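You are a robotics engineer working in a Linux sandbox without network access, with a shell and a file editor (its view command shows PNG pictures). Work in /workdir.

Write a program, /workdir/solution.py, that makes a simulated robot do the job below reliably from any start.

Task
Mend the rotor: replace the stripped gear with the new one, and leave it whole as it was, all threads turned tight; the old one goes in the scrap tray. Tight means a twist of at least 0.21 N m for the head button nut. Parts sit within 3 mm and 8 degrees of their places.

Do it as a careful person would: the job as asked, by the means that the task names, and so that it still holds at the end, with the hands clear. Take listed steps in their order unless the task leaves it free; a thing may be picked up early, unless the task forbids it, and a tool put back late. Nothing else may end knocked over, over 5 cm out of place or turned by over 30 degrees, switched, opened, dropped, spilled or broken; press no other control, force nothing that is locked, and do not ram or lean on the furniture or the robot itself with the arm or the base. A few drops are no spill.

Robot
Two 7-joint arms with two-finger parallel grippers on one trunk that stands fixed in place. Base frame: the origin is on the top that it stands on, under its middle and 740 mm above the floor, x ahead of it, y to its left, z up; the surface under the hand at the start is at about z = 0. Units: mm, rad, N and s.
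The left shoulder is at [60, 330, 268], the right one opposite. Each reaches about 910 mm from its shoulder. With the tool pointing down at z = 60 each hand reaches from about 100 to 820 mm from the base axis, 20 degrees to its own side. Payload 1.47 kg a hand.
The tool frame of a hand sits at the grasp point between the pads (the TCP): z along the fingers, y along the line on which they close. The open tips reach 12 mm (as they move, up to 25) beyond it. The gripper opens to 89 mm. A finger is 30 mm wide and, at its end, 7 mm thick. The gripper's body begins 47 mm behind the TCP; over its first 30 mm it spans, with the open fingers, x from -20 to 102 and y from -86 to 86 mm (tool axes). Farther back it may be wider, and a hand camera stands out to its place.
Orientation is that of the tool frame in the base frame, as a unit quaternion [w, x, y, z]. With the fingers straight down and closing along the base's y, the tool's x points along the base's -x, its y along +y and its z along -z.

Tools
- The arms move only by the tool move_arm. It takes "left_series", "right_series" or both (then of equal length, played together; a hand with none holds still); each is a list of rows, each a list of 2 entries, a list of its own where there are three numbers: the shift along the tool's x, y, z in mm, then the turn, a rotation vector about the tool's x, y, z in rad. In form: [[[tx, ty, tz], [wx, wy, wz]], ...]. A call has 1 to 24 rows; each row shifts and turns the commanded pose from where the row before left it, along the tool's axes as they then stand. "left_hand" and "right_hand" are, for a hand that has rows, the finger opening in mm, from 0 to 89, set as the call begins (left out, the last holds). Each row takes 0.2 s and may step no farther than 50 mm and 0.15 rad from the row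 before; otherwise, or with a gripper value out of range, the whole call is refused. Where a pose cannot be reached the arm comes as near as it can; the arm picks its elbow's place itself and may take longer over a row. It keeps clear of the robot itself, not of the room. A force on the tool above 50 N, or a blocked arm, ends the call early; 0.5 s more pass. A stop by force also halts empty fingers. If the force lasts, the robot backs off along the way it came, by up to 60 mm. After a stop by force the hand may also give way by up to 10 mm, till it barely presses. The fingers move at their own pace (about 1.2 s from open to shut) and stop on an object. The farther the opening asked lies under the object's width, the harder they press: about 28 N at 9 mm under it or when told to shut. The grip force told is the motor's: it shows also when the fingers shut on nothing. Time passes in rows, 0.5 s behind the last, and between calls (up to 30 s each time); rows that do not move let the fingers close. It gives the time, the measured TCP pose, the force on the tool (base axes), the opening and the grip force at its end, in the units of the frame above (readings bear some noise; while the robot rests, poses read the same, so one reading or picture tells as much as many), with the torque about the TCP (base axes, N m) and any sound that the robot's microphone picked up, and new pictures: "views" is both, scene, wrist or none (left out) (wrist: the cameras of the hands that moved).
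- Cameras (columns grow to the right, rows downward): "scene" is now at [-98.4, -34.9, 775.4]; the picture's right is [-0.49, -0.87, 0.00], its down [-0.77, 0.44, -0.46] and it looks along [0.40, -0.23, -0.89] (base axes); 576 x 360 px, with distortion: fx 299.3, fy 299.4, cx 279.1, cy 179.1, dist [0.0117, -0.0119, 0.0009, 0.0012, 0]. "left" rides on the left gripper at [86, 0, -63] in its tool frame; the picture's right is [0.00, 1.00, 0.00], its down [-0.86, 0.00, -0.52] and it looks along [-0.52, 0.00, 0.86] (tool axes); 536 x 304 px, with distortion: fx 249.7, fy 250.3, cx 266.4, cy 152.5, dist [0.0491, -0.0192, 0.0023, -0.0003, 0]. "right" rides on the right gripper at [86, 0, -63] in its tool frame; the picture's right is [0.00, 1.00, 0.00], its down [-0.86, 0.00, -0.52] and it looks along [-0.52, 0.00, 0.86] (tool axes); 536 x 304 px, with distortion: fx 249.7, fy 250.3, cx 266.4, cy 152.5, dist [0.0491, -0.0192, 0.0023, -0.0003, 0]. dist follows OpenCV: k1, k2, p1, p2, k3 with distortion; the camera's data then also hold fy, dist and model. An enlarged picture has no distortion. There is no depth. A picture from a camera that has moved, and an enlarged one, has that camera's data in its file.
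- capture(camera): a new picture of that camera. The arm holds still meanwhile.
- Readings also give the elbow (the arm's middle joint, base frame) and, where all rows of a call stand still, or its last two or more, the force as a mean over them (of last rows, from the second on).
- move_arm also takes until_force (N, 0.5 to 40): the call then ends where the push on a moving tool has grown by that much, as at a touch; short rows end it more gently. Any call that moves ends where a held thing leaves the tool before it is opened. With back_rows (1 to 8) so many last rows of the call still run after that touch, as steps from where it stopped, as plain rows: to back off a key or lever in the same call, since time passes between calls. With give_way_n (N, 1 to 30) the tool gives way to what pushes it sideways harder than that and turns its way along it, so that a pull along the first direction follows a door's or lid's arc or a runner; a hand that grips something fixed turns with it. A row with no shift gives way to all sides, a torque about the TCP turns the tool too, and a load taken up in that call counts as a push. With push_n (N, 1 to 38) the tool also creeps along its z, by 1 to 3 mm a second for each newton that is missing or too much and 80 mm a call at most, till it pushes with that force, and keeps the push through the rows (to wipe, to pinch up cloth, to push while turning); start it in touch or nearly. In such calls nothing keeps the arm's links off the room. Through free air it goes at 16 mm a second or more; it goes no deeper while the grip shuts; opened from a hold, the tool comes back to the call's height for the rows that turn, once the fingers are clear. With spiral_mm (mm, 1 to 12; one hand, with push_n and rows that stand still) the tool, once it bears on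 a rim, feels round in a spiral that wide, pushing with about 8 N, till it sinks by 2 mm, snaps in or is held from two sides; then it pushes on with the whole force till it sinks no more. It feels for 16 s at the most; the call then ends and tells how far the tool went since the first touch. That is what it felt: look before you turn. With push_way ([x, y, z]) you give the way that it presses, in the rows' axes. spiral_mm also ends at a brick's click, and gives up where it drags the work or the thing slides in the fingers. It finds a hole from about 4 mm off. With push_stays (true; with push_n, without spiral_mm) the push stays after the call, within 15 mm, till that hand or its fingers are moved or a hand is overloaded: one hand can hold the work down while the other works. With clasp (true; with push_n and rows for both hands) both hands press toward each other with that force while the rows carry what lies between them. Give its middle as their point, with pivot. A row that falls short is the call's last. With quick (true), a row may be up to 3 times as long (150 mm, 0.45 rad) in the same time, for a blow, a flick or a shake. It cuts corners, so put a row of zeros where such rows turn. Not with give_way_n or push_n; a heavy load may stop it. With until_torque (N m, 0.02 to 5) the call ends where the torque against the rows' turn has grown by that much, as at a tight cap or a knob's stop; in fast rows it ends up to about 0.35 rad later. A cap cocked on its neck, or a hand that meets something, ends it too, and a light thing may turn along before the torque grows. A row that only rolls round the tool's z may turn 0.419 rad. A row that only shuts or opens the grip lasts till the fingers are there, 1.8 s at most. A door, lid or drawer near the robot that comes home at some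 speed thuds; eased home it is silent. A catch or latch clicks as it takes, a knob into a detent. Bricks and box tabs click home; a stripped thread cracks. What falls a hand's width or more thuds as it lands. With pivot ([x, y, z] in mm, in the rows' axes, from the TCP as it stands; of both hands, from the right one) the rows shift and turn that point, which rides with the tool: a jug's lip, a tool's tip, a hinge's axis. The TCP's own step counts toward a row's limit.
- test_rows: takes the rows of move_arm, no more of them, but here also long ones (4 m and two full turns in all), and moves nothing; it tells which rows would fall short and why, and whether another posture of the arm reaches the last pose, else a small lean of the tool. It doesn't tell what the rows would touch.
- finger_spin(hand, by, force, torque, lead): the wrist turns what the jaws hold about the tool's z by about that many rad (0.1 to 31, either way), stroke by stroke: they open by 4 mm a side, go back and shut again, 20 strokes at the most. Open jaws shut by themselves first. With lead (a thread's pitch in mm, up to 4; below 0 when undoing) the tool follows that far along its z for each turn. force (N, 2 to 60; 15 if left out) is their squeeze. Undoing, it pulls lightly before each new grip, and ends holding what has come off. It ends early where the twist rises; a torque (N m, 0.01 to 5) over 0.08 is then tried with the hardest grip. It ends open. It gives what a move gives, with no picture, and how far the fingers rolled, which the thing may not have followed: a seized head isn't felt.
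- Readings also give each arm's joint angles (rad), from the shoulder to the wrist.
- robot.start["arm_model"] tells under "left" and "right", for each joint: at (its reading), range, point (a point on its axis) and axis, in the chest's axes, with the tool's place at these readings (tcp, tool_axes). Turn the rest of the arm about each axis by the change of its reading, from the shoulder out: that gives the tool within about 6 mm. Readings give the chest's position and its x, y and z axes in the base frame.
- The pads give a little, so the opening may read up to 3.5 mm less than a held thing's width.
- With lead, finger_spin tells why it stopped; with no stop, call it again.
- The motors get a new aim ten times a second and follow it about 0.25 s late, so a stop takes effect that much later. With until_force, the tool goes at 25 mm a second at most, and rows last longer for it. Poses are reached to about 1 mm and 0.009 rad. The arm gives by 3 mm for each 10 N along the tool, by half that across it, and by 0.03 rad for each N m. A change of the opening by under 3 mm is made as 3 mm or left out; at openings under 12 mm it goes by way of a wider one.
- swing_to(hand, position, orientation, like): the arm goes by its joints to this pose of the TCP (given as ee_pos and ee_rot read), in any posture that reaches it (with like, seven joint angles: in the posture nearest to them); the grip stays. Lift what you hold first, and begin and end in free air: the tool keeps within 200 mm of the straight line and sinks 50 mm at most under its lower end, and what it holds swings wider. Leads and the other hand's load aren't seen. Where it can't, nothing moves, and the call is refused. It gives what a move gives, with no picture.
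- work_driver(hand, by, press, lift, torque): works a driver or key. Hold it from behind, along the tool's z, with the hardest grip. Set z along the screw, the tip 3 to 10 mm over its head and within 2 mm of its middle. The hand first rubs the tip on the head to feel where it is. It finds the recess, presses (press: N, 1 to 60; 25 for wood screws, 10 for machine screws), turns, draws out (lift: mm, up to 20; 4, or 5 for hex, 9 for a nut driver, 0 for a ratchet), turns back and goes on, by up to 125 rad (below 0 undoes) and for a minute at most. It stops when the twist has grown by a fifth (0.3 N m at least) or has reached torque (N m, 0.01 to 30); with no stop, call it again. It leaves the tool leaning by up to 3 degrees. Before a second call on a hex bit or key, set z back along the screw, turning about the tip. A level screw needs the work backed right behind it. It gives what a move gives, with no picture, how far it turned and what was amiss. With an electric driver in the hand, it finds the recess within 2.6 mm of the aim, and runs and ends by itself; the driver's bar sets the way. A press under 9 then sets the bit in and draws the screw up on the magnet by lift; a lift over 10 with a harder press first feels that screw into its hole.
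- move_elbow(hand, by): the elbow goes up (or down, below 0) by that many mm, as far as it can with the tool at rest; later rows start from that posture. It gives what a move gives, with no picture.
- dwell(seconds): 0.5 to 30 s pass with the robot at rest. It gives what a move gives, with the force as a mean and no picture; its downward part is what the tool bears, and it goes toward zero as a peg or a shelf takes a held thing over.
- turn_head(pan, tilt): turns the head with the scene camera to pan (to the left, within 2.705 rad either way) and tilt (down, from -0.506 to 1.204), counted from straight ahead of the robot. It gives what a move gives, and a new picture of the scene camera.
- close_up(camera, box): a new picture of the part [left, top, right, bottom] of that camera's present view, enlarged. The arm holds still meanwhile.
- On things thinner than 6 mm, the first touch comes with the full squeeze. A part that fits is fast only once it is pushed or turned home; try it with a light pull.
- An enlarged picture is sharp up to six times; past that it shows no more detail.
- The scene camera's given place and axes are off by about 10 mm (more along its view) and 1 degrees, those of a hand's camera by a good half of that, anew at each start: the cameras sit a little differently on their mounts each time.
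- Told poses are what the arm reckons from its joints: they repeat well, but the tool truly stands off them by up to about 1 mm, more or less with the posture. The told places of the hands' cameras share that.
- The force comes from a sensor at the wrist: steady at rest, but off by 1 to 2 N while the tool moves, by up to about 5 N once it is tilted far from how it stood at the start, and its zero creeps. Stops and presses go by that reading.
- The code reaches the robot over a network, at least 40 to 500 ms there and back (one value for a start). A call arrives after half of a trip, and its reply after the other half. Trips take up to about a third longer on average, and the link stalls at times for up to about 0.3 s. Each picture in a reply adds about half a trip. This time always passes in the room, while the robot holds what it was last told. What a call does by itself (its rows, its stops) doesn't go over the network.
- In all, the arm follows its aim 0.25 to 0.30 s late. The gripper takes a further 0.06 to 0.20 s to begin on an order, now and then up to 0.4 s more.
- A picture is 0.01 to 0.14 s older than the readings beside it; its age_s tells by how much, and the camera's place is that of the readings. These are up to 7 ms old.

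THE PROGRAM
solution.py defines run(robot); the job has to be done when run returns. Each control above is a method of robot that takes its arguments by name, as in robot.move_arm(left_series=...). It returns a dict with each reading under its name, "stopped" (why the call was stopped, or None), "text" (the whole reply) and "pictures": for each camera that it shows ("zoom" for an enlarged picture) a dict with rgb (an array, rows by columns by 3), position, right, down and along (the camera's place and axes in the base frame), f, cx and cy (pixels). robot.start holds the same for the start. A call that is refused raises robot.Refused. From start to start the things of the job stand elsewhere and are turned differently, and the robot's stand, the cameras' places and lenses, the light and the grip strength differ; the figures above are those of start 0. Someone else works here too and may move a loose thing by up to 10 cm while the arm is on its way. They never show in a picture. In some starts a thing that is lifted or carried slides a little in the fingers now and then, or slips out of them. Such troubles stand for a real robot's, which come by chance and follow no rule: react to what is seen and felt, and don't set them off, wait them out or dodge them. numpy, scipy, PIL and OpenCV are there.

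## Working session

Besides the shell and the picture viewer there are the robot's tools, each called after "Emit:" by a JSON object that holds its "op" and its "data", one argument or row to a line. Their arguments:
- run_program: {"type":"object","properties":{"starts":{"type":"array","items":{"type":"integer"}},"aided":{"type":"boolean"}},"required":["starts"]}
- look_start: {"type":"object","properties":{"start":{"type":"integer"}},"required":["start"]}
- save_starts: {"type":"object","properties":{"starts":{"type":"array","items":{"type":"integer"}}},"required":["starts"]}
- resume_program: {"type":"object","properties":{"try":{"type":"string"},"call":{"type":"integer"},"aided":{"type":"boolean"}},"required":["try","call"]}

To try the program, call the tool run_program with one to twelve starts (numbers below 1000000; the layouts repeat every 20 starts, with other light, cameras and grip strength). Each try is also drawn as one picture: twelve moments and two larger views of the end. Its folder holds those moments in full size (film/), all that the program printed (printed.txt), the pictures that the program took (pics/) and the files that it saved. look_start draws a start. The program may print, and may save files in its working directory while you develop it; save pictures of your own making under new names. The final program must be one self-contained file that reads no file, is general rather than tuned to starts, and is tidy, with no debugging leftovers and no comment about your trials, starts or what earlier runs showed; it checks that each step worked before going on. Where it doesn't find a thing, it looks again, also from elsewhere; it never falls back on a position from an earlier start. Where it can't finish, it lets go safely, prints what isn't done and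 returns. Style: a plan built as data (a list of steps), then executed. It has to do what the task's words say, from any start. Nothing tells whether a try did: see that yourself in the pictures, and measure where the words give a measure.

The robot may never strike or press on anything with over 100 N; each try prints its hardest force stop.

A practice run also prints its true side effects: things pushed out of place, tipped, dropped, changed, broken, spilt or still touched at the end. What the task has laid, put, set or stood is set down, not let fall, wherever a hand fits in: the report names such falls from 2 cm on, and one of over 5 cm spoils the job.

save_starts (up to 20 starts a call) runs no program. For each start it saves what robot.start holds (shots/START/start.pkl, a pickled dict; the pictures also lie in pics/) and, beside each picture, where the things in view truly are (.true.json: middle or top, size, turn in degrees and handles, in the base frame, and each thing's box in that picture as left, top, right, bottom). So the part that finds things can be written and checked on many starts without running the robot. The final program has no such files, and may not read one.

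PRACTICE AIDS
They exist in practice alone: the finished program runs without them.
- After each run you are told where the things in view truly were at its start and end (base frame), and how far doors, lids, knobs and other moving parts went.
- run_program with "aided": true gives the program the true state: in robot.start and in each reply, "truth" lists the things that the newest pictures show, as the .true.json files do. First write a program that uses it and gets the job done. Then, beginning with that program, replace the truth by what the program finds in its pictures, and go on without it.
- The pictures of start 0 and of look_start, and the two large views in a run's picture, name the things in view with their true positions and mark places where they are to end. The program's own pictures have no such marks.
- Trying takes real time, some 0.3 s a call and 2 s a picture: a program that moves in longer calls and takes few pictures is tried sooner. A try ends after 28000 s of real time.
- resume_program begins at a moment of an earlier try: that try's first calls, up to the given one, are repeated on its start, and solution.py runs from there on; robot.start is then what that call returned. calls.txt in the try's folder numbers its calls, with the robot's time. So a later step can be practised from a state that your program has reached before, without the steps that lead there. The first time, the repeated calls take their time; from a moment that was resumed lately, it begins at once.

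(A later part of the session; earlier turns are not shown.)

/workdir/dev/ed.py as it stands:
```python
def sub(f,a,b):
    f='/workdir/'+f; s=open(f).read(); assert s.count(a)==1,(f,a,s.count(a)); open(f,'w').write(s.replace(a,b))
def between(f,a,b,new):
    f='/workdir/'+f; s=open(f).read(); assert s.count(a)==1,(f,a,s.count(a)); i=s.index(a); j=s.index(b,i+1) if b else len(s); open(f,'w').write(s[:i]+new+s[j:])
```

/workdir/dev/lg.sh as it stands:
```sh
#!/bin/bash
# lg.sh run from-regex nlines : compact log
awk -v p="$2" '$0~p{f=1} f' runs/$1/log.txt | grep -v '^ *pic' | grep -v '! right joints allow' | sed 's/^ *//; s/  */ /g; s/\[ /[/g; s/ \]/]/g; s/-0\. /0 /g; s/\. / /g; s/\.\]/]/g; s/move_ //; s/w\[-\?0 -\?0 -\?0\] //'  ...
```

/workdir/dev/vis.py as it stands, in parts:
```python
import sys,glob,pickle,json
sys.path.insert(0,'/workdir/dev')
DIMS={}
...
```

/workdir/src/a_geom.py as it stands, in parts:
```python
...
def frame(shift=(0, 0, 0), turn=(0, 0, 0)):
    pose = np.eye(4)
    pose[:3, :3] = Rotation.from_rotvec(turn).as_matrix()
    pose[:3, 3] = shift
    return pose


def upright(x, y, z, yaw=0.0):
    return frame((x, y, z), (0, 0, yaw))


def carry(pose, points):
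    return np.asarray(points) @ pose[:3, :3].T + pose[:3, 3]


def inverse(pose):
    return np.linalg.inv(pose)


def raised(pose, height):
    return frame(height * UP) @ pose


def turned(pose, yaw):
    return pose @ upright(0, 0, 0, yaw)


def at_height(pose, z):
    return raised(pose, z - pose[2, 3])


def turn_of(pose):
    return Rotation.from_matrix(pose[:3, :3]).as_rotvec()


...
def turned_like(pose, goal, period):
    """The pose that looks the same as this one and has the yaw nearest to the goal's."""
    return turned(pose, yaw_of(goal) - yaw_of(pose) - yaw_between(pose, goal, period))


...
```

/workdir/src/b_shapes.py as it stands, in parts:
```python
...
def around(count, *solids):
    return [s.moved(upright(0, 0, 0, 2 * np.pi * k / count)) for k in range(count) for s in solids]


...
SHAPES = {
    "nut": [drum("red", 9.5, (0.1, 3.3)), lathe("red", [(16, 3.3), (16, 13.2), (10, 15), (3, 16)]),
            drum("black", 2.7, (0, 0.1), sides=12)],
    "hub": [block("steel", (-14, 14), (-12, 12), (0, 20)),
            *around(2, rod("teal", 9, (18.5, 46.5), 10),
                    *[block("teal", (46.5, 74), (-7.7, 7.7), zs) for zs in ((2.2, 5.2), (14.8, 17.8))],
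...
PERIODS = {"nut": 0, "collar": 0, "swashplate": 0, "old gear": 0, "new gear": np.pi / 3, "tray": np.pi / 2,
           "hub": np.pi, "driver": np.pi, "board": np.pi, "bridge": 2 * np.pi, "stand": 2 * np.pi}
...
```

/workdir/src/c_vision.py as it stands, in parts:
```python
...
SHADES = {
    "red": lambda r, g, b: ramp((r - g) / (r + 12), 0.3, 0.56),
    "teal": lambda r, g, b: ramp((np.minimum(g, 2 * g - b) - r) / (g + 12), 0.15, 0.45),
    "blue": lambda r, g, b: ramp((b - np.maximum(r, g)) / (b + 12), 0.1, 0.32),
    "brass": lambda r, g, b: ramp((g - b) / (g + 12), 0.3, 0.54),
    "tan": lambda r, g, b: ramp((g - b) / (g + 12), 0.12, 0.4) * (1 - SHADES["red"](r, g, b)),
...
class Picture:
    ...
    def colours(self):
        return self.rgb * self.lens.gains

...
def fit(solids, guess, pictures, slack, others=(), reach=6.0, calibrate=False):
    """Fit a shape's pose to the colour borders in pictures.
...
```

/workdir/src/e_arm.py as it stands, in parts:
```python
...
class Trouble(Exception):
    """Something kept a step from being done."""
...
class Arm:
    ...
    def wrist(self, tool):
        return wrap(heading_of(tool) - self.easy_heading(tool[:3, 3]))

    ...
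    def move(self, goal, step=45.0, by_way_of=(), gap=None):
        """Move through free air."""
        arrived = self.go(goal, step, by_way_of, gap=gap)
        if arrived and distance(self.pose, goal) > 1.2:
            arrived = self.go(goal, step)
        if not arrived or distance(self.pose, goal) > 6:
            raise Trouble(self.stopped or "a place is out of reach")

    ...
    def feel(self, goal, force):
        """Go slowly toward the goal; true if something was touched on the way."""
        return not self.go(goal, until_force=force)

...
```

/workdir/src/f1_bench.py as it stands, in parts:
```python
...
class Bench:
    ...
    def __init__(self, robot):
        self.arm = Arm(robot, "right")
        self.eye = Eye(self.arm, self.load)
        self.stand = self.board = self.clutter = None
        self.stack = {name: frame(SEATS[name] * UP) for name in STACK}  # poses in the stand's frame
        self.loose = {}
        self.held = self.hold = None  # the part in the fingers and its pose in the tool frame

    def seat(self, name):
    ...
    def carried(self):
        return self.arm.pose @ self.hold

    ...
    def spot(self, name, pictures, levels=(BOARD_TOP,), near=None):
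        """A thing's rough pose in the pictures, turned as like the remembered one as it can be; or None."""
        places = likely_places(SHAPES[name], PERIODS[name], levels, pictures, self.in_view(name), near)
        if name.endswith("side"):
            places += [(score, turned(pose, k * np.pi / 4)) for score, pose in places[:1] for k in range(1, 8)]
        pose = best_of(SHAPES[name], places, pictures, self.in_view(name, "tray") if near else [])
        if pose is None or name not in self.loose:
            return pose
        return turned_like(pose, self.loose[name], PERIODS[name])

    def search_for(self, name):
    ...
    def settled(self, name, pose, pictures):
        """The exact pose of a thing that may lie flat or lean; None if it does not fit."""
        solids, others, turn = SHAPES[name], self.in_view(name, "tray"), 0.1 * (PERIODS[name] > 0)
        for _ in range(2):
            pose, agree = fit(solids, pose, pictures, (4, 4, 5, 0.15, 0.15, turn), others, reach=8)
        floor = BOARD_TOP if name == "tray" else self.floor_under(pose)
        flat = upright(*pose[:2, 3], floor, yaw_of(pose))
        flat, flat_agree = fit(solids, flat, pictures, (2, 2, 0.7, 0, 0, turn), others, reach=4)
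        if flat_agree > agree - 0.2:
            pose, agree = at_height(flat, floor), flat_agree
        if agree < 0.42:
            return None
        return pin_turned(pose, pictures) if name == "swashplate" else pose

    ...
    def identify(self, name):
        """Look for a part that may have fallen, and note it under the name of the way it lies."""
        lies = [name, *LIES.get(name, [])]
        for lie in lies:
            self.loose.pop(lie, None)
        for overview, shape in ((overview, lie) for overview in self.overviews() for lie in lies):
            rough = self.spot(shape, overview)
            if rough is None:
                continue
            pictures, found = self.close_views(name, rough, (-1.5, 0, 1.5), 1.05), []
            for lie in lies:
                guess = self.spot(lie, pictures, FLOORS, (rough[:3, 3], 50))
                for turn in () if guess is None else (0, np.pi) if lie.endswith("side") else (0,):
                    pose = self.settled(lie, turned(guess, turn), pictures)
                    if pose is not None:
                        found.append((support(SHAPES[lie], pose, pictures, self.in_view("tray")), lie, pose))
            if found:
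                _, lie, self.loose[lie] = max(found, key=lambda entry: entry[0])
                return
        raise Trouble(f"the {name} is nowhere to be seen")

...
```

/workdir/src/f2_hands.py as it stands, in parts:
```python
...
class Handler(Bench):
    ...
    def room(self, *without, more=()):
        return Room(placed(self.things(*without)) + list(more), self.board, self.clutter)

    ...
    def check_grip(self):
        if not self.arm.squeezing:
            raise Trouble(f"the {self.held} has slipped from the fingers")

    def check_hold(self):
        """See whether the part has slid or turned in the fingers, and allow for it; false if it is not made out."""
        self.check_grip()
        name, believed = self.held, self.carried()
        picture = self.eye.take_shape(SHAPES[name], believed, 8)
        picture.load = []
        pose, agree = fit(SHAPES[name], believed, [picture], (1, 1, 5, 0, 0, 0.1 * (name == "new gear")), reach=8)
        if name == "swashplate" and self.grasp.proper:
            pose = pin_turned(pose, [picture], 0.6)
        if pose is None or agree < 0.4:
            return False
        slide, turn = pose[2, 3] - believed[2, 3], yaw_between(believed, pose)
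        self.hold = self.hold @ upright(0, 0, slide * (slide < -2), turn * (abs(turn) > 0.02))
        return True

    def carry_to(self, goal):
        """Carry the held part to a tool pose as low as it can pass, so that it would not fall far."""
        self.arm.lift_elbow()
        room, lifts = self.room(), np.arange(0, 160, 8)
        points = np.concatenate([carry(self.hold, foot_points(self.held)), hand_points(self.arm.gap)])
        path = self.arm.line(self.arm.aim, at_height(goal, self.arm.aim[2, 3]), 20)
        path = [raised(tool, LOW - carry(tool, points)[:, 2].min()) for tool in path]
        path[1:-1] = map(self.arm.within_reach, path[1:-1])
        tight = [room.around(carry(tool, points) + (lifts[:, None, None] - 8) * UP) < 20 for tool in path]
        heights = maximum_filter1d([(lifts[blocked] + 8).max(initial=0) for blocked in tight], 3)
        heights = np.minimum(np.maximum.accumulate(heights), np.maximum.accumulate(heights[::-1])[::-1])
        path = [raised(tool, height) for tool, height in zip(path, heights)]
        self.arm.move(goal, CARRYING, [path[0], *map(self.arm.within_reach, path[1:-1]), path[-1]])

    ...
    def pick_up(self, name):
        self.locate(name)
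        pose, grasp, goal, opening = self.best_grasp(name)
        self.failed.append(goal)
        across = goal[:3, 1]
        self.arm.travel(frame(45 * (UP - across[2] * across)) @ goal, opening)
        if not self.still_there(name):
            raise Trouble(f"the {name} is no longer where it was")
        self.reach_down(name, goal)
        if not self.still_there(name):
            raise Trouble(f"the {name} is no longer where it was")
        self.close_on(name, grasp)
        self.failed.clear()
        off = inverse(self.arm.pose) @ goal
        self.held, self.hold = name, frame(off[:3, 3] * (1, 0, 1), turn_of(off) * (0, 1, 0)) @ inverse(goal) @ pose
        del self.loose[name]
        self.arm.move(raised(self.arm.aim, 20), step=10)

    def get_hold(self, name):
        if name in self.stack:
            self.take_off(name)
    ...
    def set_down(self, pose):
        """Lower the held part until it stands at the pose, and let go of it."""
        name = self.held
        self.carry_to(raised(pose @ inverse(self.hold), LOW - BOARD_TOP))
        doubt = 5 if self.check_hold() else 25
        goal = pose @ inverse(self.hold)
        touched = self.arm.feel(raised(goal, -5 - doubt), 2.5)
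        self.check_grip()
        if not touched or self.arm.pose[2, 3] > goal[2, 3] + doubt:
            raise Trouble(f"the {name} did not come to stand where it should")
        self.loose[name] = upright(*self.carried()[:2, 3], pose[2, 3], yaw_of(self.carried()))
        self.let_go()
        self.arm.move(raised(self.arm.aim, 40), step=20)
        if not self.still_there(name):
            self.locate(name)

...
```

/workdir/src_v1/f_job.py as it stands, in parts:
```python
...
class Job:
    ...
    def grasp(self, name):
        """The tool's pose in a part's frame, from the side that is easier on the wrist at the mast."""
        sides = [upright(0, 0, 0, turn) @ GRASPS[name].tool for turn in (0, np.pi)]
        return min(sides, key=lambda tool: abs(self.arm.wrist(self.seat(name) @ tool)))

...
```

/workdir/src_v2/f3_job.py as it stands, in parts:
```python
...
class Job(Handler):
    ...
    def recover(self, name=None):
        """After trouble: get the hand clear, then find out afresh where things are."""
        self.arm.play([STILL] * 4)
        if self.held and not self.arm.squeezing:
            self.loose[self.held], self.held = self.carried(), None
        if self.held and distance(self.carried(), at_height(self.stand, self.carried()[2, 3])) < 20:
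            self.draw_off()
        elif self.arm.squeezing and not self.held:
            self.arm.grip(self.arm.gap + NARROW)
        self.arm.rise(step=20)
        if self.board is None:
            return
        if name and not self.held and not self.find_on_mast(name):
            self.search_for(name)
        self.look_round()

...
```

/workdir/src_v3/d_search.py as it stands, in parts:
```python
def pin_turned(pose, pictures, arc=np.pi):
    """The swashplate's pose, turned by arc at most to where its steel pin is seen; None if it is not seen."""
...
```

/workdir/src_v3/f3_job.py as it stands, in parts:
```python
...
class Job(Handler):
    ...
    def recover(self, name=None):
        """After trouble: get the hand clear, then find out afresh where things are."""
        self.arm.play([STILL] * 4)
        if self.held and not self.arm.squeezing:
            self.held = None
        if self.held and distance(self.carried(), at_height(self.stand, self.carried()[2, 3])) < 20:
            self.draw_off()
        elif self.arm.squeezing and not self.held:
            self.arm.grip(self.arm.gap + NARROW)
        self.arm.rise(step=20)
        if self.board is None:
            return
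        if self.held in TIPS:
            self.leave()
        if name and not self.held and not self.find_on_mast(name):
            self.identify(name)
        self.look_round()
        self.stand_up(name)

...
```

```bash
cd /workdir && cat runs/028_start55/printed.txt; dev/lg.sh 028_start55 "> set_aside bridge" 75 190
```

```text
set_aside bridge: the bridge did not come to stand where it should
set_aside bridge: the bridge did not come to stand where it should
set_aside bridge: the bridge did not come to stand where it should
set_aside bridge: the bridge did not come to stand where it should
set_aside bridge: the bridge did not come to stand where it should
set_aside bridge: the bridge did not come to stand where it should
Not done: set_aside bridge; set_aside collar; scrap old gear; mount new gear; mount collar; mount bridge; mount swashplate; mount driver; mount hub; start_thread nut; screw_down nut; tighten nut; inspect.
t 433.1 calls 220 pics 38
> set_aside bridge
> get_hold bridge
> take_off bridge
> over_mast bridge [-35 0 26.9 180 180]
#133 t264.6 n4 d[0.9 1.7 -159.7] p[252.0,157.3,240.4] F[0.2,0.0,-0.2] Mz0.01 gap56.0/0.0 q[1.0,0.2,0.2,1.8,-0.0,1.2,-0.6] 
#134 t266.7 n7 d[-301.4 -66.1 -1.4] w[0.01 -0.01 0.05] {'right_hand': 44.0} p[258.9,-151.6,239.7] F[0.0,0.2,-0.3] Mz0.01 gap44.0/0.1 q[0.8,-0.7,-0.1,2.6,-0.1,1.3,-1.0] 
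#135 t267.6 n1 d[0 -0.4 -0] p[258.9,-151.4,240.3] F[0.4,0.1,0.1] Mz0.0 gap44.0/0.1 q[0.8,-0.7,-0.1,2.6,-0.1,1.3,-1.0] 
> rotor_in_place
#136 t267.6 close_up 
fit 15s/1p agree 0.80 d[0.2 -0.3 0] -> [264.7 -186.2 9.1 -78.2 0]
< rotor_in_place True 
> reach_down bridge [257.7 -151.7 106 101.8 180]
#137 t274.1 n3 d[0 -0.4 134] {'until_force': 5} p[258.4,-151.8,106.7] F[0.6,0.0,0.5] Mz0.0 gap44.0/0.0 q[0.8,-0.5,-0.1,2.9,-0.1,0.8,-1.0] 
#138 t277.0 n8 d[0 0 0] {'give_way_n': 2,'right_hand': 19.0} p[258.1,-152.0,106.3] F[0.0,0.0,0.6] Mz0.01 gap30.0/27.9 q[0.8,-0.5,-0.1,2.9,-0.1,0.8,-1.0] 
> draw_off
#139 t281.6 n3 d[-0.4 -0.5 -97] {'until_force': 9} p[257.9,-152.0,203.0] F[0.3,0.0,-1.4] Mz-0.01 gap30.0/27.5 q[0.8,-0.7,-0.1,2.7,-0.1,1.1,-1.0] 
~ bridge [264.8 -185.6 176 -78] tilt 0
< draw_off held bridge [264.8 -185.9 175.8 -78 0.1] err [0 -0.3 -0.2] -0.0
< take_off held bridge [264.8 -185.9 175.8 -78 0.1] err [0 -0.3 -0.2] -0.0
< get_hold held bridge [264.8 -185.9 175.8 -78 0.1] err [0 -0.3 -0.2] -0.0
> free_spot bridge
#140 t281.6 test_rows cpu1.3
< free_spot [372 -112 9 -89.9 0] held bridge [264.8 -185.9 175.8 -78 0.1] err [0 -0.3 -0.2] -0.0
> set_down [372 -112 9 -89.9 0]
> carry_to [372.3 -77.4 79.2 90 179.7]
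#141 t286.6 n13 d[61.3 122.4 123.3] w[0 0 0.21] p[371.9,-76.8,79.4] F[0.6,0.0,-1.1] Mz0.0 gap30.0/28.0 q[0.8,0.0,-0.1,2.5,0.0,0.6,-0.9] 
~ bridge [371.5 -112 41 -90] tilt 5
DRIFT bridge [-0.7 -0.3 11.1] tilt 5 yaw -0
< carry_to held bridge [371.9 -111.3 52.1 -89.5 0.3] err [0.4 0.7 11.1] 0.5
> check_hold
#142 t286.6 close_up 
fit 6s/1p agree 0.50 d[-0.1 -0.1 0.2] -> [371.8 -111.2 52.3 -89.5 0.3]
< check_hold True held bridge [371.9 -111.3 52.1 -89.5 0.3] err [-0.6 0.7 11.1] 0.5
#143 t289.2 n2 d[0.2 0.2 53] {'until_force': 2.5} p[372.0,-77.0,46.8] F[0.2,-0.1,-1.3] Mz0.0 gap30.0/27.9 q[0.8,0.1,-0.1,2.5,0.0,0.5,-0.9] STOP stopped in row 2 (right hand): the force on th
~ bridge [371.5 -112 10 -90] tilt 4
DRIFT bridge [-0.5 -0.5 9.5] tilt 4 yaw -0
RAISED Trouble('the bridge did not come to stand where it should')
RAISED Trouble('the bridge did not come to stand where it should')
> recover bridge
#144 t290.8 n4 d[0 0 0] p[372.2,-76.9,47.0] F[0.3,-0.2,-1.2] Mz0.0 gap30.0/28.0 q[0.8,0.1,-0.1,2.5,0.0,0.5,-0.9] 
DRIFT bridge [-0.6 0.3 9.7] tilt 4 yaw -0
#145 t293.5 n10 d[0 -0.5 -193.2] p[371.8,-76.8,239.5] F[0.5,-0.1,-1.1] Mz-0.01 gap30.0/28.0 q[0.7,-0.2,-0.1,2.2,-0.0,1.1,-0.9] 
~ bridge [371.5 -112 203 -90] tilt 4
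DRIFT bridge [-0.7 -0.2 9.2] tilt 4 yaw -0
> look_round
#146 t297.1 n14 d[-86.5 -58.2 -171.7] w[-0.29 0.37 1.54] p[239.0,-129.4,393.1] F[0.6,-0.7,-1.1] Mz0.04 gap30.0/27.9 q[0.4,-1.0,0.4,2.3,0.1,1.4,0.7] 
~ bridge [211 -128.5 319 180] tilt 26
DRIFT bridge [-18.4 -0.8 31.7] tilt 5 yaw 0
#147 t297.1 close_up 
~ collar [265 -186 65 -79] tilt 0
#148 t297.1 close_up 
> spot driver
fit 3s/2p agree 0.91 d[1.7 -0.6 -0.1] w[0 0 2.8] -> [319.4 135.2 8.9 61.2 0]
fit 3s/2p agree 0.31 d[-1.9 -0.5 -0.1] w[0 0 -1.6] -> [254.9 156.4 8.9 37.4 0]
< spot [319.4 135.2 8.9 -118.8 0] held bridge [216.7 -129.2 355.2 180 21.4] err [5.7 -0.7 36.2] -0.0
> spot hub
fit 11s/2p agree 0.96 d[-4 0 -1.2] w[0 0 -3.2] -> [386.3 58 7.8 90.5 0]
fit 11s/2p agree 0.32 d[0.1 3.9 -0.1] w[0 0 3.5] -> [386.2 154.4 8.9 89.5 0]
fit 11s/2p agree 0.32 d[-2.6 -3.1 0.3] w[0 0 4.7] -> [386.9 -34.8 9.3 90.6 0]
< spot [386.3 58 7.8 -89.5 0] held bridge [216.7 -129.2 355.2 180 21.4] err [5.7 -0.7 36.2] -0.0
> spot new gear
fit 9s/2p agree 1.00 d[0.1 -0.1 1.3] w[0 0 -1] -> [152.2 24 10.3 47.7 0]
fit 9s/2p agree 0.25 d[-1 -0.9 -0.2] w[0 0 -0.9] -> [172 46.7 8.8 47.8 0]
fit 9s/2p agree 0.32 d[-0.9 0.6 -0.2] w[0 0 -0.5] -> [161 -4.3 8.8 48.2 0]
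< spot [152.2 24 10.3 47.7 0] held bridge [216.7 -129.2 355.2 180 21.4] err [5.7 -0.7 36.2] -0.0
> spot nut
fit 3s/2p agree 0.92 d[-1.2 -3.6 -0.7] w[0 0 1.8] -> [374.8 166.4 8.3 1.8 0]
< spot [374.8 166.4 8.3 -120 0] held bridge [216.7 -129.2 355.2 180 21.4] err [5.7 -0.7 36.2] -0.0
> spot swashplate
fit 6s/2p agree 0.78 d[-0.9 0.4 0.2] w[0 0 -0.9] -> [247.1 160.4 9.2 -0.9 0]
< spot [247.1 160.4 9.2 15 0] held bridge [216.7 -129.2 355.2 180 21.4] err [5.7 -0.7 36.2] -0.0
> spot tray
fit 1s/2p agree 0.76 d[0.7 -3.2 -0.8] w[0 0 0.5] -> [320.7 -401.2 8.2 0.5 0]
fit 1s/2p agree 0.39 d[0.5 -5.5 0.5] w[0 0 0.5] -> [320.5 -381.5 9.5 0.5 0]
fit 1s/2p agree 0.77 d[0.8 16.1 -1.7] w[0 0 0.4] -> [320.8 -403.9 7.3 0.4 0]
```

```bash
cd /workdir && cp -r src src_v4 && cat > /tmp/e1.py <<'EOF'
import sys; sys.path.insert(0,'/workdir/dev')
from ed import *
B='src/f1_bench.py'; H='src/f2_hands.py'; J='src/f3_job.py'
sub(B,"""        self.loose = {}
""","""        self.loose = {}
        self.missing = {}  # where the parts that are being looked for were last known to be
""")
sub(B,"""        if pose is None or name not in self.loose:
            return pose
        return turned_like(pose, self.loose[name], PERIODS[name])
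""","""        known = self.loose.get(name, self.missing.get(name))
        return pose if pose is None or known is None else turned_like(pose, known, PERIODS[name])
""")
sub(B,"""        for lie in lies:
            self.loose.pop(lie, None)
""","""        self.missing.update({lie: self.loose.pop(lie) for lie in lies if lie in self.loose})
""")
sub(B,"if flat_agree > agree - 0.2:","if flat_agree > min(agree - 0.2, 0.5):")
between(H,"        pose, agree = fit(SHAPES[name], believed, [picture]","    def carry_to","""        slack = (1, 1, 5, 0, 0.1 * (name == "bridge"), 0.1 * (name == "new gear"))
        pose, agree = fit(SHAPES[name], believed, [picture], slack, reach=8)
        if name == "swashplate" and self.grasp.proper:
            pose = pin_turned(pose, [picture], 0.6)
        if pose is None or agree < 0.4:
            return False
        change = inverse(believed) @ pose
        slide, (_, pitch, turn) = change[2, 3], turn_of(change)
        if slide < -2:
            self.hold = self.hold @ frame((0, 0, slide), (0, pitch, 0))
        if abs(turn) > 0.02:
            self.hold = turned(self.hold, turn)
        return True

""")
between(H,"        touched = self.arm.feel(raised(goal, -5 - doubt), 2.5)","        self.loose[name] = upright(","""        touched = self.arm.feel(raised(goal, -30), 2.5)
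        self.check_grip()
        if not touched:
            raise Trouble(f"there is nothing under the {name}")
        if self.arm.pose[2, 3] > goal[2, 3] + doubt:  # something is in the way, or the part hangs lower than it seems
            self.hold = inverse(self.arm.pose) @ at_height(self.carried(), pose[2, 3])
            raise Trouble(f"the {name} touched down too early")
""")
sub(H,"""        self.arm.move(raised(self.arm.aim, 20), step=10)

    def get_hold""","""        self.arm.move(raised(self.arm.aim, 20), step=10)
        self.check_grip()

    def get_hold""")
sub(J,"""            self.held = None
        if self.held and distance""","""            self.loose[self.held], self.held = self.carried(), None
        if self.held and distance""")
EOF
python3 /tmp/e1.py && ./build.sh dev && grep -n "sub(\|def carry_to" src/f2_hands.py
```

```text
1729 solution.py
176:    def carry_to(self, goal):
```

```bash
cd /workdir && awk 'length>120{print FILENAME":"FNR": "length": "$0}' src/*.py
```

```text
src/c_vision.py:127: 125:             & (outer == colours[met[1]]) & (outer != "hand") & (own | np.isin(outer, list(SHADES)) & (met[3] < len(solids))))
src/f1_bench.py:204: 121:         pose, agree = max((fit(solids, guess, pictures, slack, others) for guess in guesses), key=lambda found: found[1])
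src/f3_job.py:89: 127:         self.set_down(max(places, key=lambda pose: min(room.around(carry(pose, hand)), 20) - abs(self.arm.wrist(pose @ tool))))
```

```bash
cd /workdir && cat > /tmp/e2.py <<'EOF'
import sys; sys.path.insert(0,'/workdir/dev')
from ed import *
B='src/f1_bench.py'; H='src/f2_hands.py'; J='src/f3_job.py'; C='src/c_vision.py'
sub(C,"""            & (outer == colours[met[1]]) & (outer != "hand") & (own | np.isin(outer, list(SHADES)) & (met[3] < len(solids))))
""","""            & (outer == colours[met[1]]) & (outer != "hand")
            & (own | np.isin(outer, list(SHADES)) & (met[3] < len(solids))))
""")
sub(B,"""        pose, agree = max((fit(solids, guess, pictures, slack, others) for guess in guesses), key=lambda found: found[1])
""","""        fits = [fit(solids, guess, pictures, slack, others) for guess in guesses]
        pose, agree = max(fits, key=lambda found: found[1])
""")
sub(J,"""        self.set_down(max(places, key=lambda pose: min(room.around(carry(pose, hand)), 20) - abs(self.arm.wrist(pose @ tool))))
""","""        merits = [min(room.around(carry(pose, hand)), 20) - abs(self.arm.wrist(pose @ tool)) for pose in places]
        self.set_down(places[np.argmax(merits)])
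""")
EOF
python3 /tmp/e2.py && ./build.sh dev
```

```text
1732 solution.py
```

Emit:
{"op": "run_program", "data": {
  "starts": [55,46,15,49,9,11],
  "aided": true
}}

```text
start 55: the program ran to its end; ended at 953 s after 527 calls; force stops 0; side effects: none; picture: runs/033_start55/film.png
truly, at the start (base frame, mm): mast stand middle [265.0, -186.0, 88.0], turned -79.0 degrees; tail drive gear middle [265.0, -186.0, 39.0], turned -79.0 degrees; new gear middle [155.0, 25.0, 20.0], turned -13.0 degrees; bearing bridge middle [278.0, -183.0, 96.0], turned -79.0 degrees; swashplate middle [277.0, -183.0, 105.0], turned -79.0 degrees; swash driver middle [265.0, -186.0, 124.0], turned -79.0 degrees; rotor hub middle [265.0, -186.0, 145.0], turned -79.0 degrees; head button nut middle [265.0, -186.0, 163.0], turned -79.0 degrees; stripped gear middle [265.0, -186.0, 54.0], turned -79.0 degrees; scrap top [320.0, -400.0, 13.0], turned -90.0 degrees; scrap tray middle [320.0, -400.0, 22.0], turned -90.0 degrees; rotor leaflet middle [556.0, -108.0, 133.0], turned -91.0 degrees; grey kit board middle [290.0, -140.0, 11.0], turned -90.0 degrees
truly, at the end (base frame, mm): mast stand middle [265.0, -186.0, 88.0], turned -79.0 degrees; tail drive gear middle [265.0, -186.0, 39.0], turned -79.0 degrees; new gear middle [265.0, -186.0, 54.0], turned -18.0 degrees; bearing bridge middle [277.0, -183.0, 96.0], turned -79.0 degrees; swashplate middle [277.0, -183.0, 105.0], turned -79.0 degrees; swash driver middle [265.0, -186.0, 124.0], turned -79.0 degrees; rotor hub middle [265.0, -186.0, 145.0], turned -79.0 degrees; head button nut middle [265.0, -186.0, 163.0], turned 63.0 degrees; stripped gear middle [319.0, -401.0, 24.0], turned -135.0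 degrees; scrap top [320.0, -400.0, 13.0], turned -90.0 degrees; scrap tray middle [320.0, -400.0, 22.0], turned -90.0 degrees; grey kit board middle [290.0, -140.0, 11.0], turned -90.0 degrees; rotor leaflet middle [556.0, -108.0, 133.0], turned -91.0 degrees
set_aside nut: stopped in row 20 (right hand): the held thing left the tool; the commanded pose is now the measured one
mount hub: the hub is no longer where it was
The nut is tight at 0.33 N m.
The rotor is mended.
t 953.2 calls 527 pics 116

start 46: the program ran to its end; ended at 925 s after 448 calls; force stops 0; side effects: none; picture: runs/033_start46/film.png
truly, at the start (base frame, mm): mast stand middle [304.0, -150.0, 88.0], turned -94.0 degrees; tail drive gear middle [304.0, -150.0, 39.0], turned -94.0 degrees; new gear middle [144.0, 58.0, 19.0], turned 94.0 degrees; bearing bridge middle [316.0, -151.0, 96.0], turned -94.0 degrees; swashplate middle [316.0, -151.0, 105.0], turned -94.0 degrees; swash driver middle [304.0, -150.0, 124.0], turned -94.0 degrees; rotor hub middle [304.0, -150.0, 145.0], turned -94.0 degrees; head button nut middle [304.0, -150.0, 163.0], turned -94.0 degrees; stripped gear middle [304.0, -150.0, 54.0], turned -94.0 degrees; scrap top [320.0, -400.0, 13.0], turned -90.0 degrees; scrap tray middle [320.0, -400.0, 22.0], turned -90.0 degrees; grey kit board middle [290.0, -140.0, 11.0], turned -90.0 degrees; rotor leaflet middle [554.0, -221.0, 133.0], turned -88.0 degrees
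truly, at the end (base frame, mm): mast stand middle [304.0, -150.0, 88.0], turned -94.0 degrees; tail drive gear middle [304.0, -150.0, 39.0], turned -94.0 degrees; new gear middle [304.0, -150.0, 54.0], turned 85.0 degrees; bearing bridge middle [316.0, -151.0, 96.0], turned -94.0 degrees; swashplate middle [316.0, -151.0, 105.0], turned -94.0 degrees; swash driver middle [304.0, -150.0, 124.0], turned -94.0 degrees; rotor hub middle [304.0, -150.0, 145.0], turned -94.0 degrees; head button nut middle [304.0, -150.0, 163.0], turned 7.0 degrees; stripped gear middle [319.0, -400.0, 24.0], turned -135.0 degrees; scrap top [320.0, -400.0, 13.0], turned -90.0 degrees; scrap tray middle [320.0, -400.0, 22.0], turned -90.0 degrees; rotor leaflet middle [554.0, -221.0, 133.0], turned -88.0 degrees; grey kit board middle [290.0, -140.0, 11.0], turned -90.0 degrees
The nut is tight at 0.31 N m.
The rotor is mended.
t 924.7 calls 448 pics 91

start 15: the program ran to its end; ended at 940 s after 471 calls; force stops 0; side effects: none; picture: runs/033_start15/film.png
truly, at the start (base frame, mm): mast stand middle [265.0, -186.0, 88.0], turned -79.0 degrees; tail drive gear middle [265.0, -186.0, 39.0], turned -79.0 degrees; new gear middle [155.0, 25.0, 20.0], turned -13.0 degrees; bearing bridge middle [278.0, -183.0, 96.0], turned -79.0 degrees; swashplate middle [277.0, -183.0, 105.0], turned -79.0 degrees; swash driver middle [265.0, -186.0, 124.0], turned -79.0 degrees; rotor hub middle [265.0, -186.0, 145.0], turned -79.0 degrees; head button nut middle [265.0, -186.0, 163.0], turned -79.0 degrees; stripped gear middle [265.0, -186.0, 54.0], turned -79.0 degrees; scrap top [320.0, -400.0, 13.0], turned -90.0 degrees; rotor leaflet middle [556.0, -108.0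, 133.0], turned -91.0 degrees; grey kit board middle [290.0, -140.0, 11.0], turned -90.0 degrees; scrap tray middle [320.0, -400.0, 22.0], turned -90.0 degrees
truly, at the end (base frame, mm): mast stand middle [266.0, -186.0, 88.0], turned -79.0 degrees; tail drive gear middle [266.0, -186.0, 39.0], turned -79.0 degrees; new gear middle [266.0, -187.0, 54.0], turned -20.0 degrees; bearing bridge middle [278.0, -184.0, 96.0], turned -79.0 degrees; swashplate middle [278.0, -184.0, 105.0], turned -80.0 degrees; swash driver middle [266.0, -187.0, 124.0], turned -79.0 degrees; rotor hub middle [266.0, -186.0, 145.0], turned -79.0 degrees; head button nut middle [266.0, -186.0, 163.0], turned 20.0 degrees; stripped gear middle [321.0, -401.0, 24.0], turned -134.0 degrees; scrap top [321.0, -400.0, 13.0], turned -90.0 degrees; scrap tray middle [321.0, -400.0, 22.0], turned -90.0 degrees; grey kit board middle [291.0, -140.0, 11.0], turned -90.0 degrees; rotor leaflet middle [556.0, -108.0, 133.0], turned -91.0 degrees
The nut is tight at 0.32 N m.
The rotor is mended.
t 940.0 calls 471 pics 91

start 49: the program ran to its end; ended at 1002 s after 559 calls; force stops 0; side effects: none; picture: runs/033_start49/film.png
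truly, at the start (base frame, mm): mast stand middle [294.0, -157.0, 88.0], turned -76.0 degrees; tail drive gear middle [294.0, -157.0, 39.0], turned -76.0 degrees; new gear middle [144.0, 51.0, 20.0], turned -123.0 degrees; bearing bridge middle [306.0, -154.0, 96.0], turned -76.0 degrees; swashplate middle [305.0, -154.0, 105.0], turned -76.0 degrees; swash driver middle [294.0, -157.0, 124.0], turned -76.0 degrees; rotor hub middle [294.0, -157.0, 145.0], turned -76.0 degrees; head button nut middle [294.0, -157.0, 163.0], turned -76.0 degrees; stripped gear middle [294.0, -157.0, 54.0], turned -76.0 degrees; scrap top [311.0, -402.0, 13.0], turned -90.0 degrees; scrap tray middle [311.0, -402.0, 22.0], turned -90.0 degrees; grey kit board middle [282.0, -142.0, 11.0], turned -90.0 degrees; rotor leaflet middle [550.0, -193.0, 133.0], turned -90.0 degrees
truly, at the end (base frame, mm): mast stand middle [294.0, -157.0, 88.0], turned -76.0 degrees; tail drive gear middle [294.0, -157.0, 39.0], turned -75.0 degrees; new gear middle [294.0, -157.0, 54.0], turned -136.0 degrees; bearing bridge middle [306.0, -154.0, 96.0], turned -76.0 degrees; swashplate middle [306.0, -154.0, 105.0], turned -75.0 degrees; swash driver middle [294.0, -157.0, 124.0], turned -76.0 degrees; rotor hub middle [294.0, -157.0, 145.0], turned -76.0 degrees; head button nut middle [294.0, -157.0, 163.0], turned 98.0 degrees; stripped gear middle [311.0, -401.0, 24.0], turned -135.0 degrees; scrap top [311.0, -402.0, 13.0], turned -90.0 degrees; scrap tray middle [311.0, -402.0, 22.0], turned -90.0 degrees; rotor leaflet middle [550.0, -193.0, 133.0], turned -90.0 degrees; grey kit board middle [282.0, -142.0, 11.0], turned -90.0 degrees; field tray middle [95.0, 530.0, 15.0], turned 0.0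 degrees
set_aside swashplate: the swashplate has slipped from the fingers
scrap old gear: the old gear has slipped from the fingers
mount swashplate: stopped in row 2 (right hand): the held thing left the tool; the commanded pose is now the measured one
start_thread nut: stopped in row 11 (right hand): the held thing left the tool; the commanded pose is now the measured one
The nut is tight at 0.30 N m.
The rotor is mended.
t 1001.5 calls 559 pics 129

start 9: the program ran to its end; ended at 608 s after 330 calls; force stops 0; side effects: none; picture: runs/033_start9/film.png
truly, at the start (base frame, mm): mast stand middle [294.0, -157.0, 88.0], turned -76.0 degrees; tail drive gear middle [294.0, -157.0, 39.0], turned -76.0 degrees; new gear middle [144.0, 51.0, 20.0], turned -123.0 degrees; bearing bridge middle [306.0, -154.0, 96.0], turned -76.0 degrees; swashplate middle [305.0, -154.0, 105.0], turned -76.0 degrees; swash driver middle [294.0, -157.0, 124.0], turned -76.0 degrees; rotor hub middle [294.0, -157.0, 145.0], turned -76.0 degrees; head button nut middle [294.0, -157.0, 163.0], turned -76.0 degrees; stripped gear middle [294.0, -157.0, 54.0], turned -76.0 degrees; scrap top [311.0, -402.0, 13.0], turned -90.0 degrees; scrap tray middle [311.0, -402.0, 22.0], turned -90.0 degrees; rotor leaflet middle [550.0, -193.0, 133.0], turned -90.0 degrees
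truly, at the end (base frame, mm): mast stand middle [294.0, -157.0, 88.0], turned -76.0 degrees; tail drive gear middle [294.0, -157.0, 39.0], turned -76.0 degrees; new gear middle [144.0, 50.0, 20.0], turned -123.0 degrees; shaft collar middle [235.0, 175.0, 16.0], turned 157.0 degrees; bearing bridge middle [244.0, -26.0, 26.0], turned -148.0 degrees; swashplate middle [384.0, -29.0, 21.0], turned -30.0 degrees; swash driver middle [325.0, 134.0, 16.0], turned -150.0 degrees; rotor hub middle [366.0, 74.0, 19.0], turned -120.0 degrees; head button nut middle [372.0, 169.0, 17.0], turned -17.0 degrees; stripped gear middle [294.0, -157.0, 54.0], turned -76.0 degrees; scrap top [311.0, -402.0, 13.0], turned -90.0 degrees; rotor leaflet middle [550.0, -193.0, 133.0], turned -90.0 degrees; grey kit board middle [282.0, -142.0, 11.0], turned -90.0 degrees; scrap tray middle [311.0, -402.0, 22.0], turned -90.0 degrees
set_aside collar: stopped in row 15 (right hand): the held thing left the tool; the commanded pose is now the measured one
set_aside collar: the collar is nowhere to be seen
set_aside collar: the collar is nowhere to be seen
set_aside collar: the collar is nowhere to be seen
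set_aside collar: the collar is nowhere to be seen
set_aside collar: the collar is nowhere to be seen
Not done: set_aside collar; scrap old gear; mount new gear; mount collar; mount bridge; mount swashplate; mount driver; mount hub; start_thread nut; screw_down nut; tighten nut; inspect.
t 608.1 calls 330 pics 89

start 11: the program ran to its end; ended at 653 s after 343 calls; force stops 0; side effects: none; picture: runs/033_start11/film.png
truly, at the start (base frame, mm): mast stand middle [305.0, -140.0, 88.0], turned -85.0 degrees; tail drive gear middle [305.0, -140.0, 39.0], turned -85.0 degrees; new gear middle [140.0, 61.0, 19.0], turned 170.0 degrees; bearing bridge middle [317.0, -139.0, 96.0], turned -85.0 degrees; swashplate middle [317.0, -139.0, 105.0], turned -85.0 degrees; swash driver middle [305.0, -140.0, 124.0], turned -85.0 degrees; rotor hub middle [305.0, -140.0, 145.0], turned -85.0 degrees; head button nut middle [305.0, -140.0, 163.0], turned -85.0 degrees; stripped gear middle [305.0, -140.0, 54.0], turned -85.0 degrees; scrap top [320.0, -400.0, 13.0], turned -90.0 degrees; scrap tray middle [320.0, -400.0, 22.0], turned -90.0 degrees; rotor leaflet middle [557.0, -134.0, 133.0], turned -90.0 degrees; grey kit board middle [290.0, -140.0, 11.0], turned -90.0 degrees
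truly, at the end (base frame, mm): mast stand middle [305.0, -140.0, 88.0], turned -85.0 degrees; tail drive gear middle [305.0, -140.0, 39.0], turned -90.0 degrees; new gear middle [61.0, 95.0, 11.0], turned 172.0 degrees; shaft collar middle [401.0, -28.0, 16.0], turned 41.0 degrees; bearing bridge middle [193.0, -82.0, 26.0], turned -90.0 degrees; swashplate middle [311.0, 18.0, 21.0], turned -27.0 degrees; swash driver middle [335.0, 140.0, 16.0], turned -135.0 degrees; rotor hub middle [389.0, 62.0, 19.0], turned -105.0 degrees; head button nut middle [377.0, 164.0, 17.0], turned -46.0 degrees; stripped gear middle [320.0, -400.0, 24.0], turned -140.0 degrees; scrap top [320.0, -400.0, 13.0], turned -90.0 degrees; rotor leaflet middle [557.0, -134.0, 133.0], turned -90.0 degrees; grey kit board middle [290.0, -140.0, 11.0], turned -90.0 degrees; scrap tray middle [320.0, -400.0, 22.0], turned -90.0 degrees
scrap old gear: the old gear has slipped from the fingers
mount new gear: the new gear is no longer where it was
mount new gear: the new gear is nowhere to be seen
mount new gear: the new gear is nowhere to be seen
mount new gear: the new gear is nowhere to be seen
mount new gear: the new gear is nowhere to be seen
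mount new gear: the new gear is nowhere to be seen
Not done: mount new gear; mount collar; mount bridge; mount swashplate; mount driver; mount hub; start_thread nut; screw_down nut; tighten nut; inspect.
t 652.5 calls 343 pics 93
```

```bash
cd /workdir && dev/lg.sh 033_start9 "> set_aside collar" 400 170 | grep -v '^#.*close_up' | awk 'NR>18' | head -90
```

```text
< get_hold held collar [293.5 -158.2 175.6 -75.4 0.1] err [0.5 -0.2 -0.4] -0.0
> free_spot collar
#150 t317.6 test_rows 
< free_spot [252 200 9 -74.8 0] held collar [293.5 -158.2 175.6 -75.4 0.1] err [0.5 -0.2 -0.4] -0.0
> set_down [252 200 9 -74.8 0]
> carry_to [257.8 201.3 82.8 15.1 147.7]
#151 t322.5 n24 d[109.1 -356.1 79.8] w[-0.01 0 -0.01] p[280.6,3.0,81.7] F[0.5,0.6,-0.7] Mz0.06 gap10.5/0.1 q[0.8,0.3,0.0,2.0,0.3,1.2,0.4] STOP stopped in row 15 (right ha
~ collar [275 -37 5 18] tilt 90
DRIFT collar [16.5 37.7 43.8] tilt 90 yaw -0
RAISED Trouble('stopped in row 15 (right hand): the held thing left the tool; the commanded pose is now the measured one')
RAISED Trouble('stopped in row 15 (right hand): the held thing left the tool; the commanded pose is now the measured one')
RAISED Trouble('stopped in row 15 (right hand): the held thing left the tool; the commanded pose is now the measured one')
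> recover collar
#152 t324.1 n4 d[0 0 0] p[280.6,3.0,81.7] F[0.3,0.6,-0.8] Mz0.06 gap10.5/0.2 q[0.8,0.3,0.0,2.0,0.3,1.2,0.4] 
DRIFT collar [16.3 37.8 43.8] tilt 90 yaw -0
#153 t326.4 n8 d[-84.6 -0.3 -133.8] p[279.7,2.8,240.6] F[0.3,0.8,-0.8] Mz0.08 gap10.5/0.0 q[0.8,0.1,0.1,1.8,0.3,1.6,0.5] 
> find_on_mast collar
#154 t329.0 n9 d[44.4 170.5 -33.2] w[0.15 0.64 0.59] p[329.8,-171.5,265.6] F[-0.1,0.1,0.0] Mz-0.02 gap10.5/0.1 q[0.5,-0.6,0.0,2.5,-0.1,1.2,0.9] 
#156 t333.2 n15 d[-3.3 -54.8 -0.2] w[0.15 0 -1.99] p[291.4,-118.8,265.9] F[-0.4,0.2,0.0] Mz-0.03 gap10.5/0.0 q[1.1,-0.6,-0.3,2.5,-0.2,1.2,-0.8] 
fit 1s/2p agree 0.00 d[0 0 0] -> [294.1 -157.4 64.3 -75.5 0]
< find_on_mast False 
> identify collar
#158 t335.1 n1 d[0 0 0] {'hand': 'right','by': 200} p[291.6,-118.8,265.3] F[-0.4,0.2,-0.7] Mz-0.01 gap10.5/0.0 q[0.9,-0.6,-0.1,2.5,-0.0,1.2,-0.9] 
! right hand out of reach, approached as far as the arm can: row 1
#159 t338.6 n14 d[-10.2 -29.4 -132.5] w[-0.36 0.3 1.59] p[238.9,-129.9,391.8] F[-0.7,0.0,-0.6] Mz-0.03 gap10.5/0.1 q[0.4,-1.0,0.4,2.4,0.1,1.4,0.6] 
> spot collar
fit 1s/2p agree 0.50 d[1.1 -0.2 -0.1] w[0 0 -0.5] -> [275.1 -38.2 8.9 -0.5 0]
< spot [275.1 -38.2 8.9 -75.4 0] 
#162 t341.0 n1 d[0 0 0] {'hand': 'right','by': 200} p[239.1,-130.2,392.0] F[-0.5,-0.1,-0.5] Mz-0.03 gap10.5/0.0 q[0.9,-0.9,0.2,2.3,-0.2,1.5,1.0] 
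! right hand out of reach, approached as far as the arm can: row 1
#163 t343.3 n7 d[48.3 -72.6 167.3] w[-0.11 -0.35 0.55] p[339.9,-79.7,239.8] F[-0.6,-0.2,-0.5] Mz-0.02 gap10.5/0.0 q[0.6,-0.3,0.1,2.3,0.0,1.1,1.3] 
#164 t344.4 n1 d[-0.3 0 14] p[340.0,-79.7,225.4] F[-0.4,0.1,-0.5] Mz-0.01 gap10.5/0.2 q[0.6,-0.3,0.1,2.4,0.0,1.1,1.3] 
#166 t345.7 n1 d[0.3 0 -14] p[340.0,-79.6,240.2] F[-0.5,0.0,-0.6] Mz-0.01 gap10.5/0.0 q[0.6,-0.3,0.1,2.3,0.0,1.1,1.3] 
#167 t348.7 n11 d[-6.1 -95.2 -0.1] w[0.04 0 -1.5] p[320.7,23.9,239.9] F[-0.3,0.1,-0.6] Mz0.0 gap10.5/0.1 q[0.8,-0.1,0.1,2.1,0.0,1.1,-0.0] 
#168 t349.7 n1 d[-0.3 0 14] p[321.1,24.2,226.3] F[-0.5,0.0,-0.4] Mz-0.01 gap10.5/0.1 q[0.8,-0.1,0.1,2.2,0.0,1.1,-0.0] 
#170 t351.1 n1 d[0.3 0 -14] p[320.8,23.5,239.3] F[-0.5,0.2,-0.7] Mz-0.02 gap10.5/0.0 q[0.8,-0.1,0.1,2.2,0.0,1.1,-0.0] 
#171 t354.1 n11 d[-6.1 -95.2 -0.1] w[0.04 0 -1.5] p[216.7,11.9,240.0] F[-0.3,0.1,-0.5] Mz-0.01 gap10.5/0.0 q[1.1,-0.3,0.0,2.3,0.0,1.1,-1.3] 
#172 t355.1 n1 d[-0.3 0 14] p[216.7,12.0,225.8] F[-0.5,0.1,-0.6] Mz-0.01 gap10.5/0.0 q[1.1,-0.3,0.0,2.4,0.0,1.1,-1.3] 
> spot collar [1 9 17 25 33 41 49] ([275.11 -38.15 8.88],50)
fit 1s/3p agree 0.42 d[-0.4 1.1 0.9] w[0 0 -1.6] -> [275.6 -36.9 9.9 -1.6 0]
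fit 1s/3p agree 0.15 d[2.2 0.1 -0.2] w[0 0 0.7] -> [256.2 -19.9 48.8 0.7 0]
fit 1s/3p agree 0.13 d[0 0.9 -0.4] w[0 0 0.8] -> [296 -51.1 48.6 0.8 0]
> spot collar on its side [1 9 17 25 33 41 49] ([275.11 -38.15 8.88],50)
fit 1s/3p agree 0.88 d[-0.9 1.2 7.5] w[0 0 8.2] -> [274.9 -37 8.5 17.9 0]
fit 1s/3p agree 0.18 d[-3.6 -2.3 -0.2] w[0 0 -1.5] -> [255.6 -20.2 48.8 115.4 0]
fit 1s/3p agree 0.16 d[4.3 2.1 0.1] w[0 0 1.5] -> [296.2 -51.1 49.1 118.4 0]
fit 1s/3p agree 0.33 d[0.3 1.4 6] w[0 0 -4.2] -> [275 -37 7 50.5 0]
fit 1s/3p agree 0.72 d[1.1 0.8 7.6] w[0 0 0.3] -> [275 -37 8.6 100 0]
fit 1s/3p agree 0.27 d[0.8 0.8 4] w[0 0 0.9] -> [274.9 -38.2 5 145.6 0]
fit 1s/3p agree 0.88 d[0.9 -1.2 7.5] w[0 0 8.2] -> [274.9 -37 8.5 -162.1 0]
fit 1s/3p agree 0.33 d[-0.3 -1.4 6] w[0 0 -4.2] -> [275 -37 7 -129.5 0]
fit 1s/3p agree 0.72 d[-1.1 -0.8 7.6] w[0 0 0.3] -> [275 -37 8.6 -80 0]
fit 1s/3p agree 0.27 d[-0.8 -0.8 4] w[0 0 0.9] -> [274.9 -38.2 5 -34.4 0]
< spot [274.9 -37 8.5 17.9 0] 
> settled collar on its side [274.9 -37 8.5 17.9 0]
fit 1s/3p agree 0.94 d[0 -0.5 0.3] w[-2.5 0.5 0.7] -> [275.1 -37.4 8.8 18.6 2.6]
fit 1s/3p agree 0.94 d[0 0 0] w[-0.2 -0.1 0.1] -> [275.1 -37.5 8.8 18.7 2.7]
fit 1s/3p agree 0.90 d[0 0.5 -0.2] w[0 0 0.2] -> [275 -37 8.8 18.9 0]
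< settled [275 -37 9 18.9 0] 
support ['collar on its side'] 7800 [275 -37 9 18.9 0]
> settled collar on its side [274.9 -37 8.5 -162.1 0]
fit 1s/3p agree 0.93 d[-0.1 0.5 0.3] w[2.5 0 0.7] -> [275.1 -37.4 8.8 -161.4 2.5]
fit 1s/3p agree 0.94 d[0 0 0] w[0.1 0 0.1] -> [275.1 -37.4 8.8 -161.3 2.7]
fit 1s/3p agree 0.90 d[0 -0.5 -0.2] w[0 0 0.2] -> [275 -37 8.8 -161.1 0]
< settled [275 -37 9 -161.1 0] 
support ['collar on its side'] 7801 [275 -37 9 -161.1 0]
< identify collar on its side [275 -37 9 -161.1 0] true [275.0, -37.0, 19.0] 18.0 tilt 90 T90
> look_round
#174 t358.6 n1 d[0.3 0 -14] p[216.9,12.3,241.1] F[-0.7,0.1,-0.3] Mz-0.02 gap10.5/0.0 q[1.1,-0.3,0.0,2.3,0.0,1.1,-1.3] cpu2.2 
#175 t363.4 n20 d[-70.2 48.1 -163.4] w[-0.48 0.35 2.38] p[238.3,-130.5,391.5] F[-0.9,0.0,-0.4] Mz-0.04 gap10.5/0.1 q[0.4,-1.0,0.4,2.4,0.1,1.4,0.7] 
> spot bridge
fit 6s/2p agree 0.69 d[-1 -0.1 1] w[0 0 -0.2] -> [239.2 -20.6 10 30.3 0]
fit 6s/2p agree 0.77 d[-0.6 1.2 1.1] w[0 0 -3.6] -> [239.2 -20.6 10.1 -149.7 0]
fit 6s/2p agree 0.35 d[0 1 0.4] w[0 0 -0.3] -> [217.5 -33.1 9.4 30.3 0]
< spot [239.2 -20.6 10.1 -149.7 0] 
> spot collar on its side
fit 1s/2p agree 0.43 d[-0.9 2.4 -0.2] w[0 0 0.5] -> [273.1 -35.6 8.8 0.5 0]
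fit 1s/2p agree 0.54 d[2.6 1.3 -0.1] w[0 0 -0.3] -> [274.9 -35.2 8.9 44.7 0]
fit 1s/2p agree 0.54 d[4.3 -0.3 0.1] w[0 0 0.1] -> [274.3 -33.7 9.1 90.1 0]
fit 1s/2p agree 0.61 d[3.4 -1.7 0] w[0 0 2.9] -> [272.8 -34.4 9 137.9 0]
fit 1s/2p agree 0.43 d[0.9 -2.4 -0.2] w[0 0 0.5] -> [273.1 -35.6 8.8 -179.5 0]
fit 1s/2p agree 0.54 d[-2.6 -1.3 -0.1] w[0 0 -0.3] -> [274.9 -35.2 8.9 -135.3 0]
fit 1s/2p agree 0.54 d[-4.3 0.3 0.1] w[0 0 0.1] -> [274.3 -33.7 9.1 -89.9 0]
fit 1s/2p agree 0.61 d[-3.4 1.7 0] w[0 0 2.9] -> [272.8 -34.4 9 -42.1 0]
< spot [272.8 -34.4 9 137.9 0] 
> spot driver
fit 3s/2p agree 0.82 d[0.7 0.1 -0.2] w[0 0 1.7] -> [324.5 134.4 8.8 30.9 0]
fit 3s/2p agree 0.15 d[-5.7 1 0.2] w[0 0 0.9] -> [114.3 65 9.2 0.9 0]
fit 3s/2p agree 0.15 d[1.2 1.6 0.1] w[0 0 1.5] -> [117.6 35.9 9.1 50.2 0]
< spot [324.5 134.4 8.8 -149.1 0] 
```

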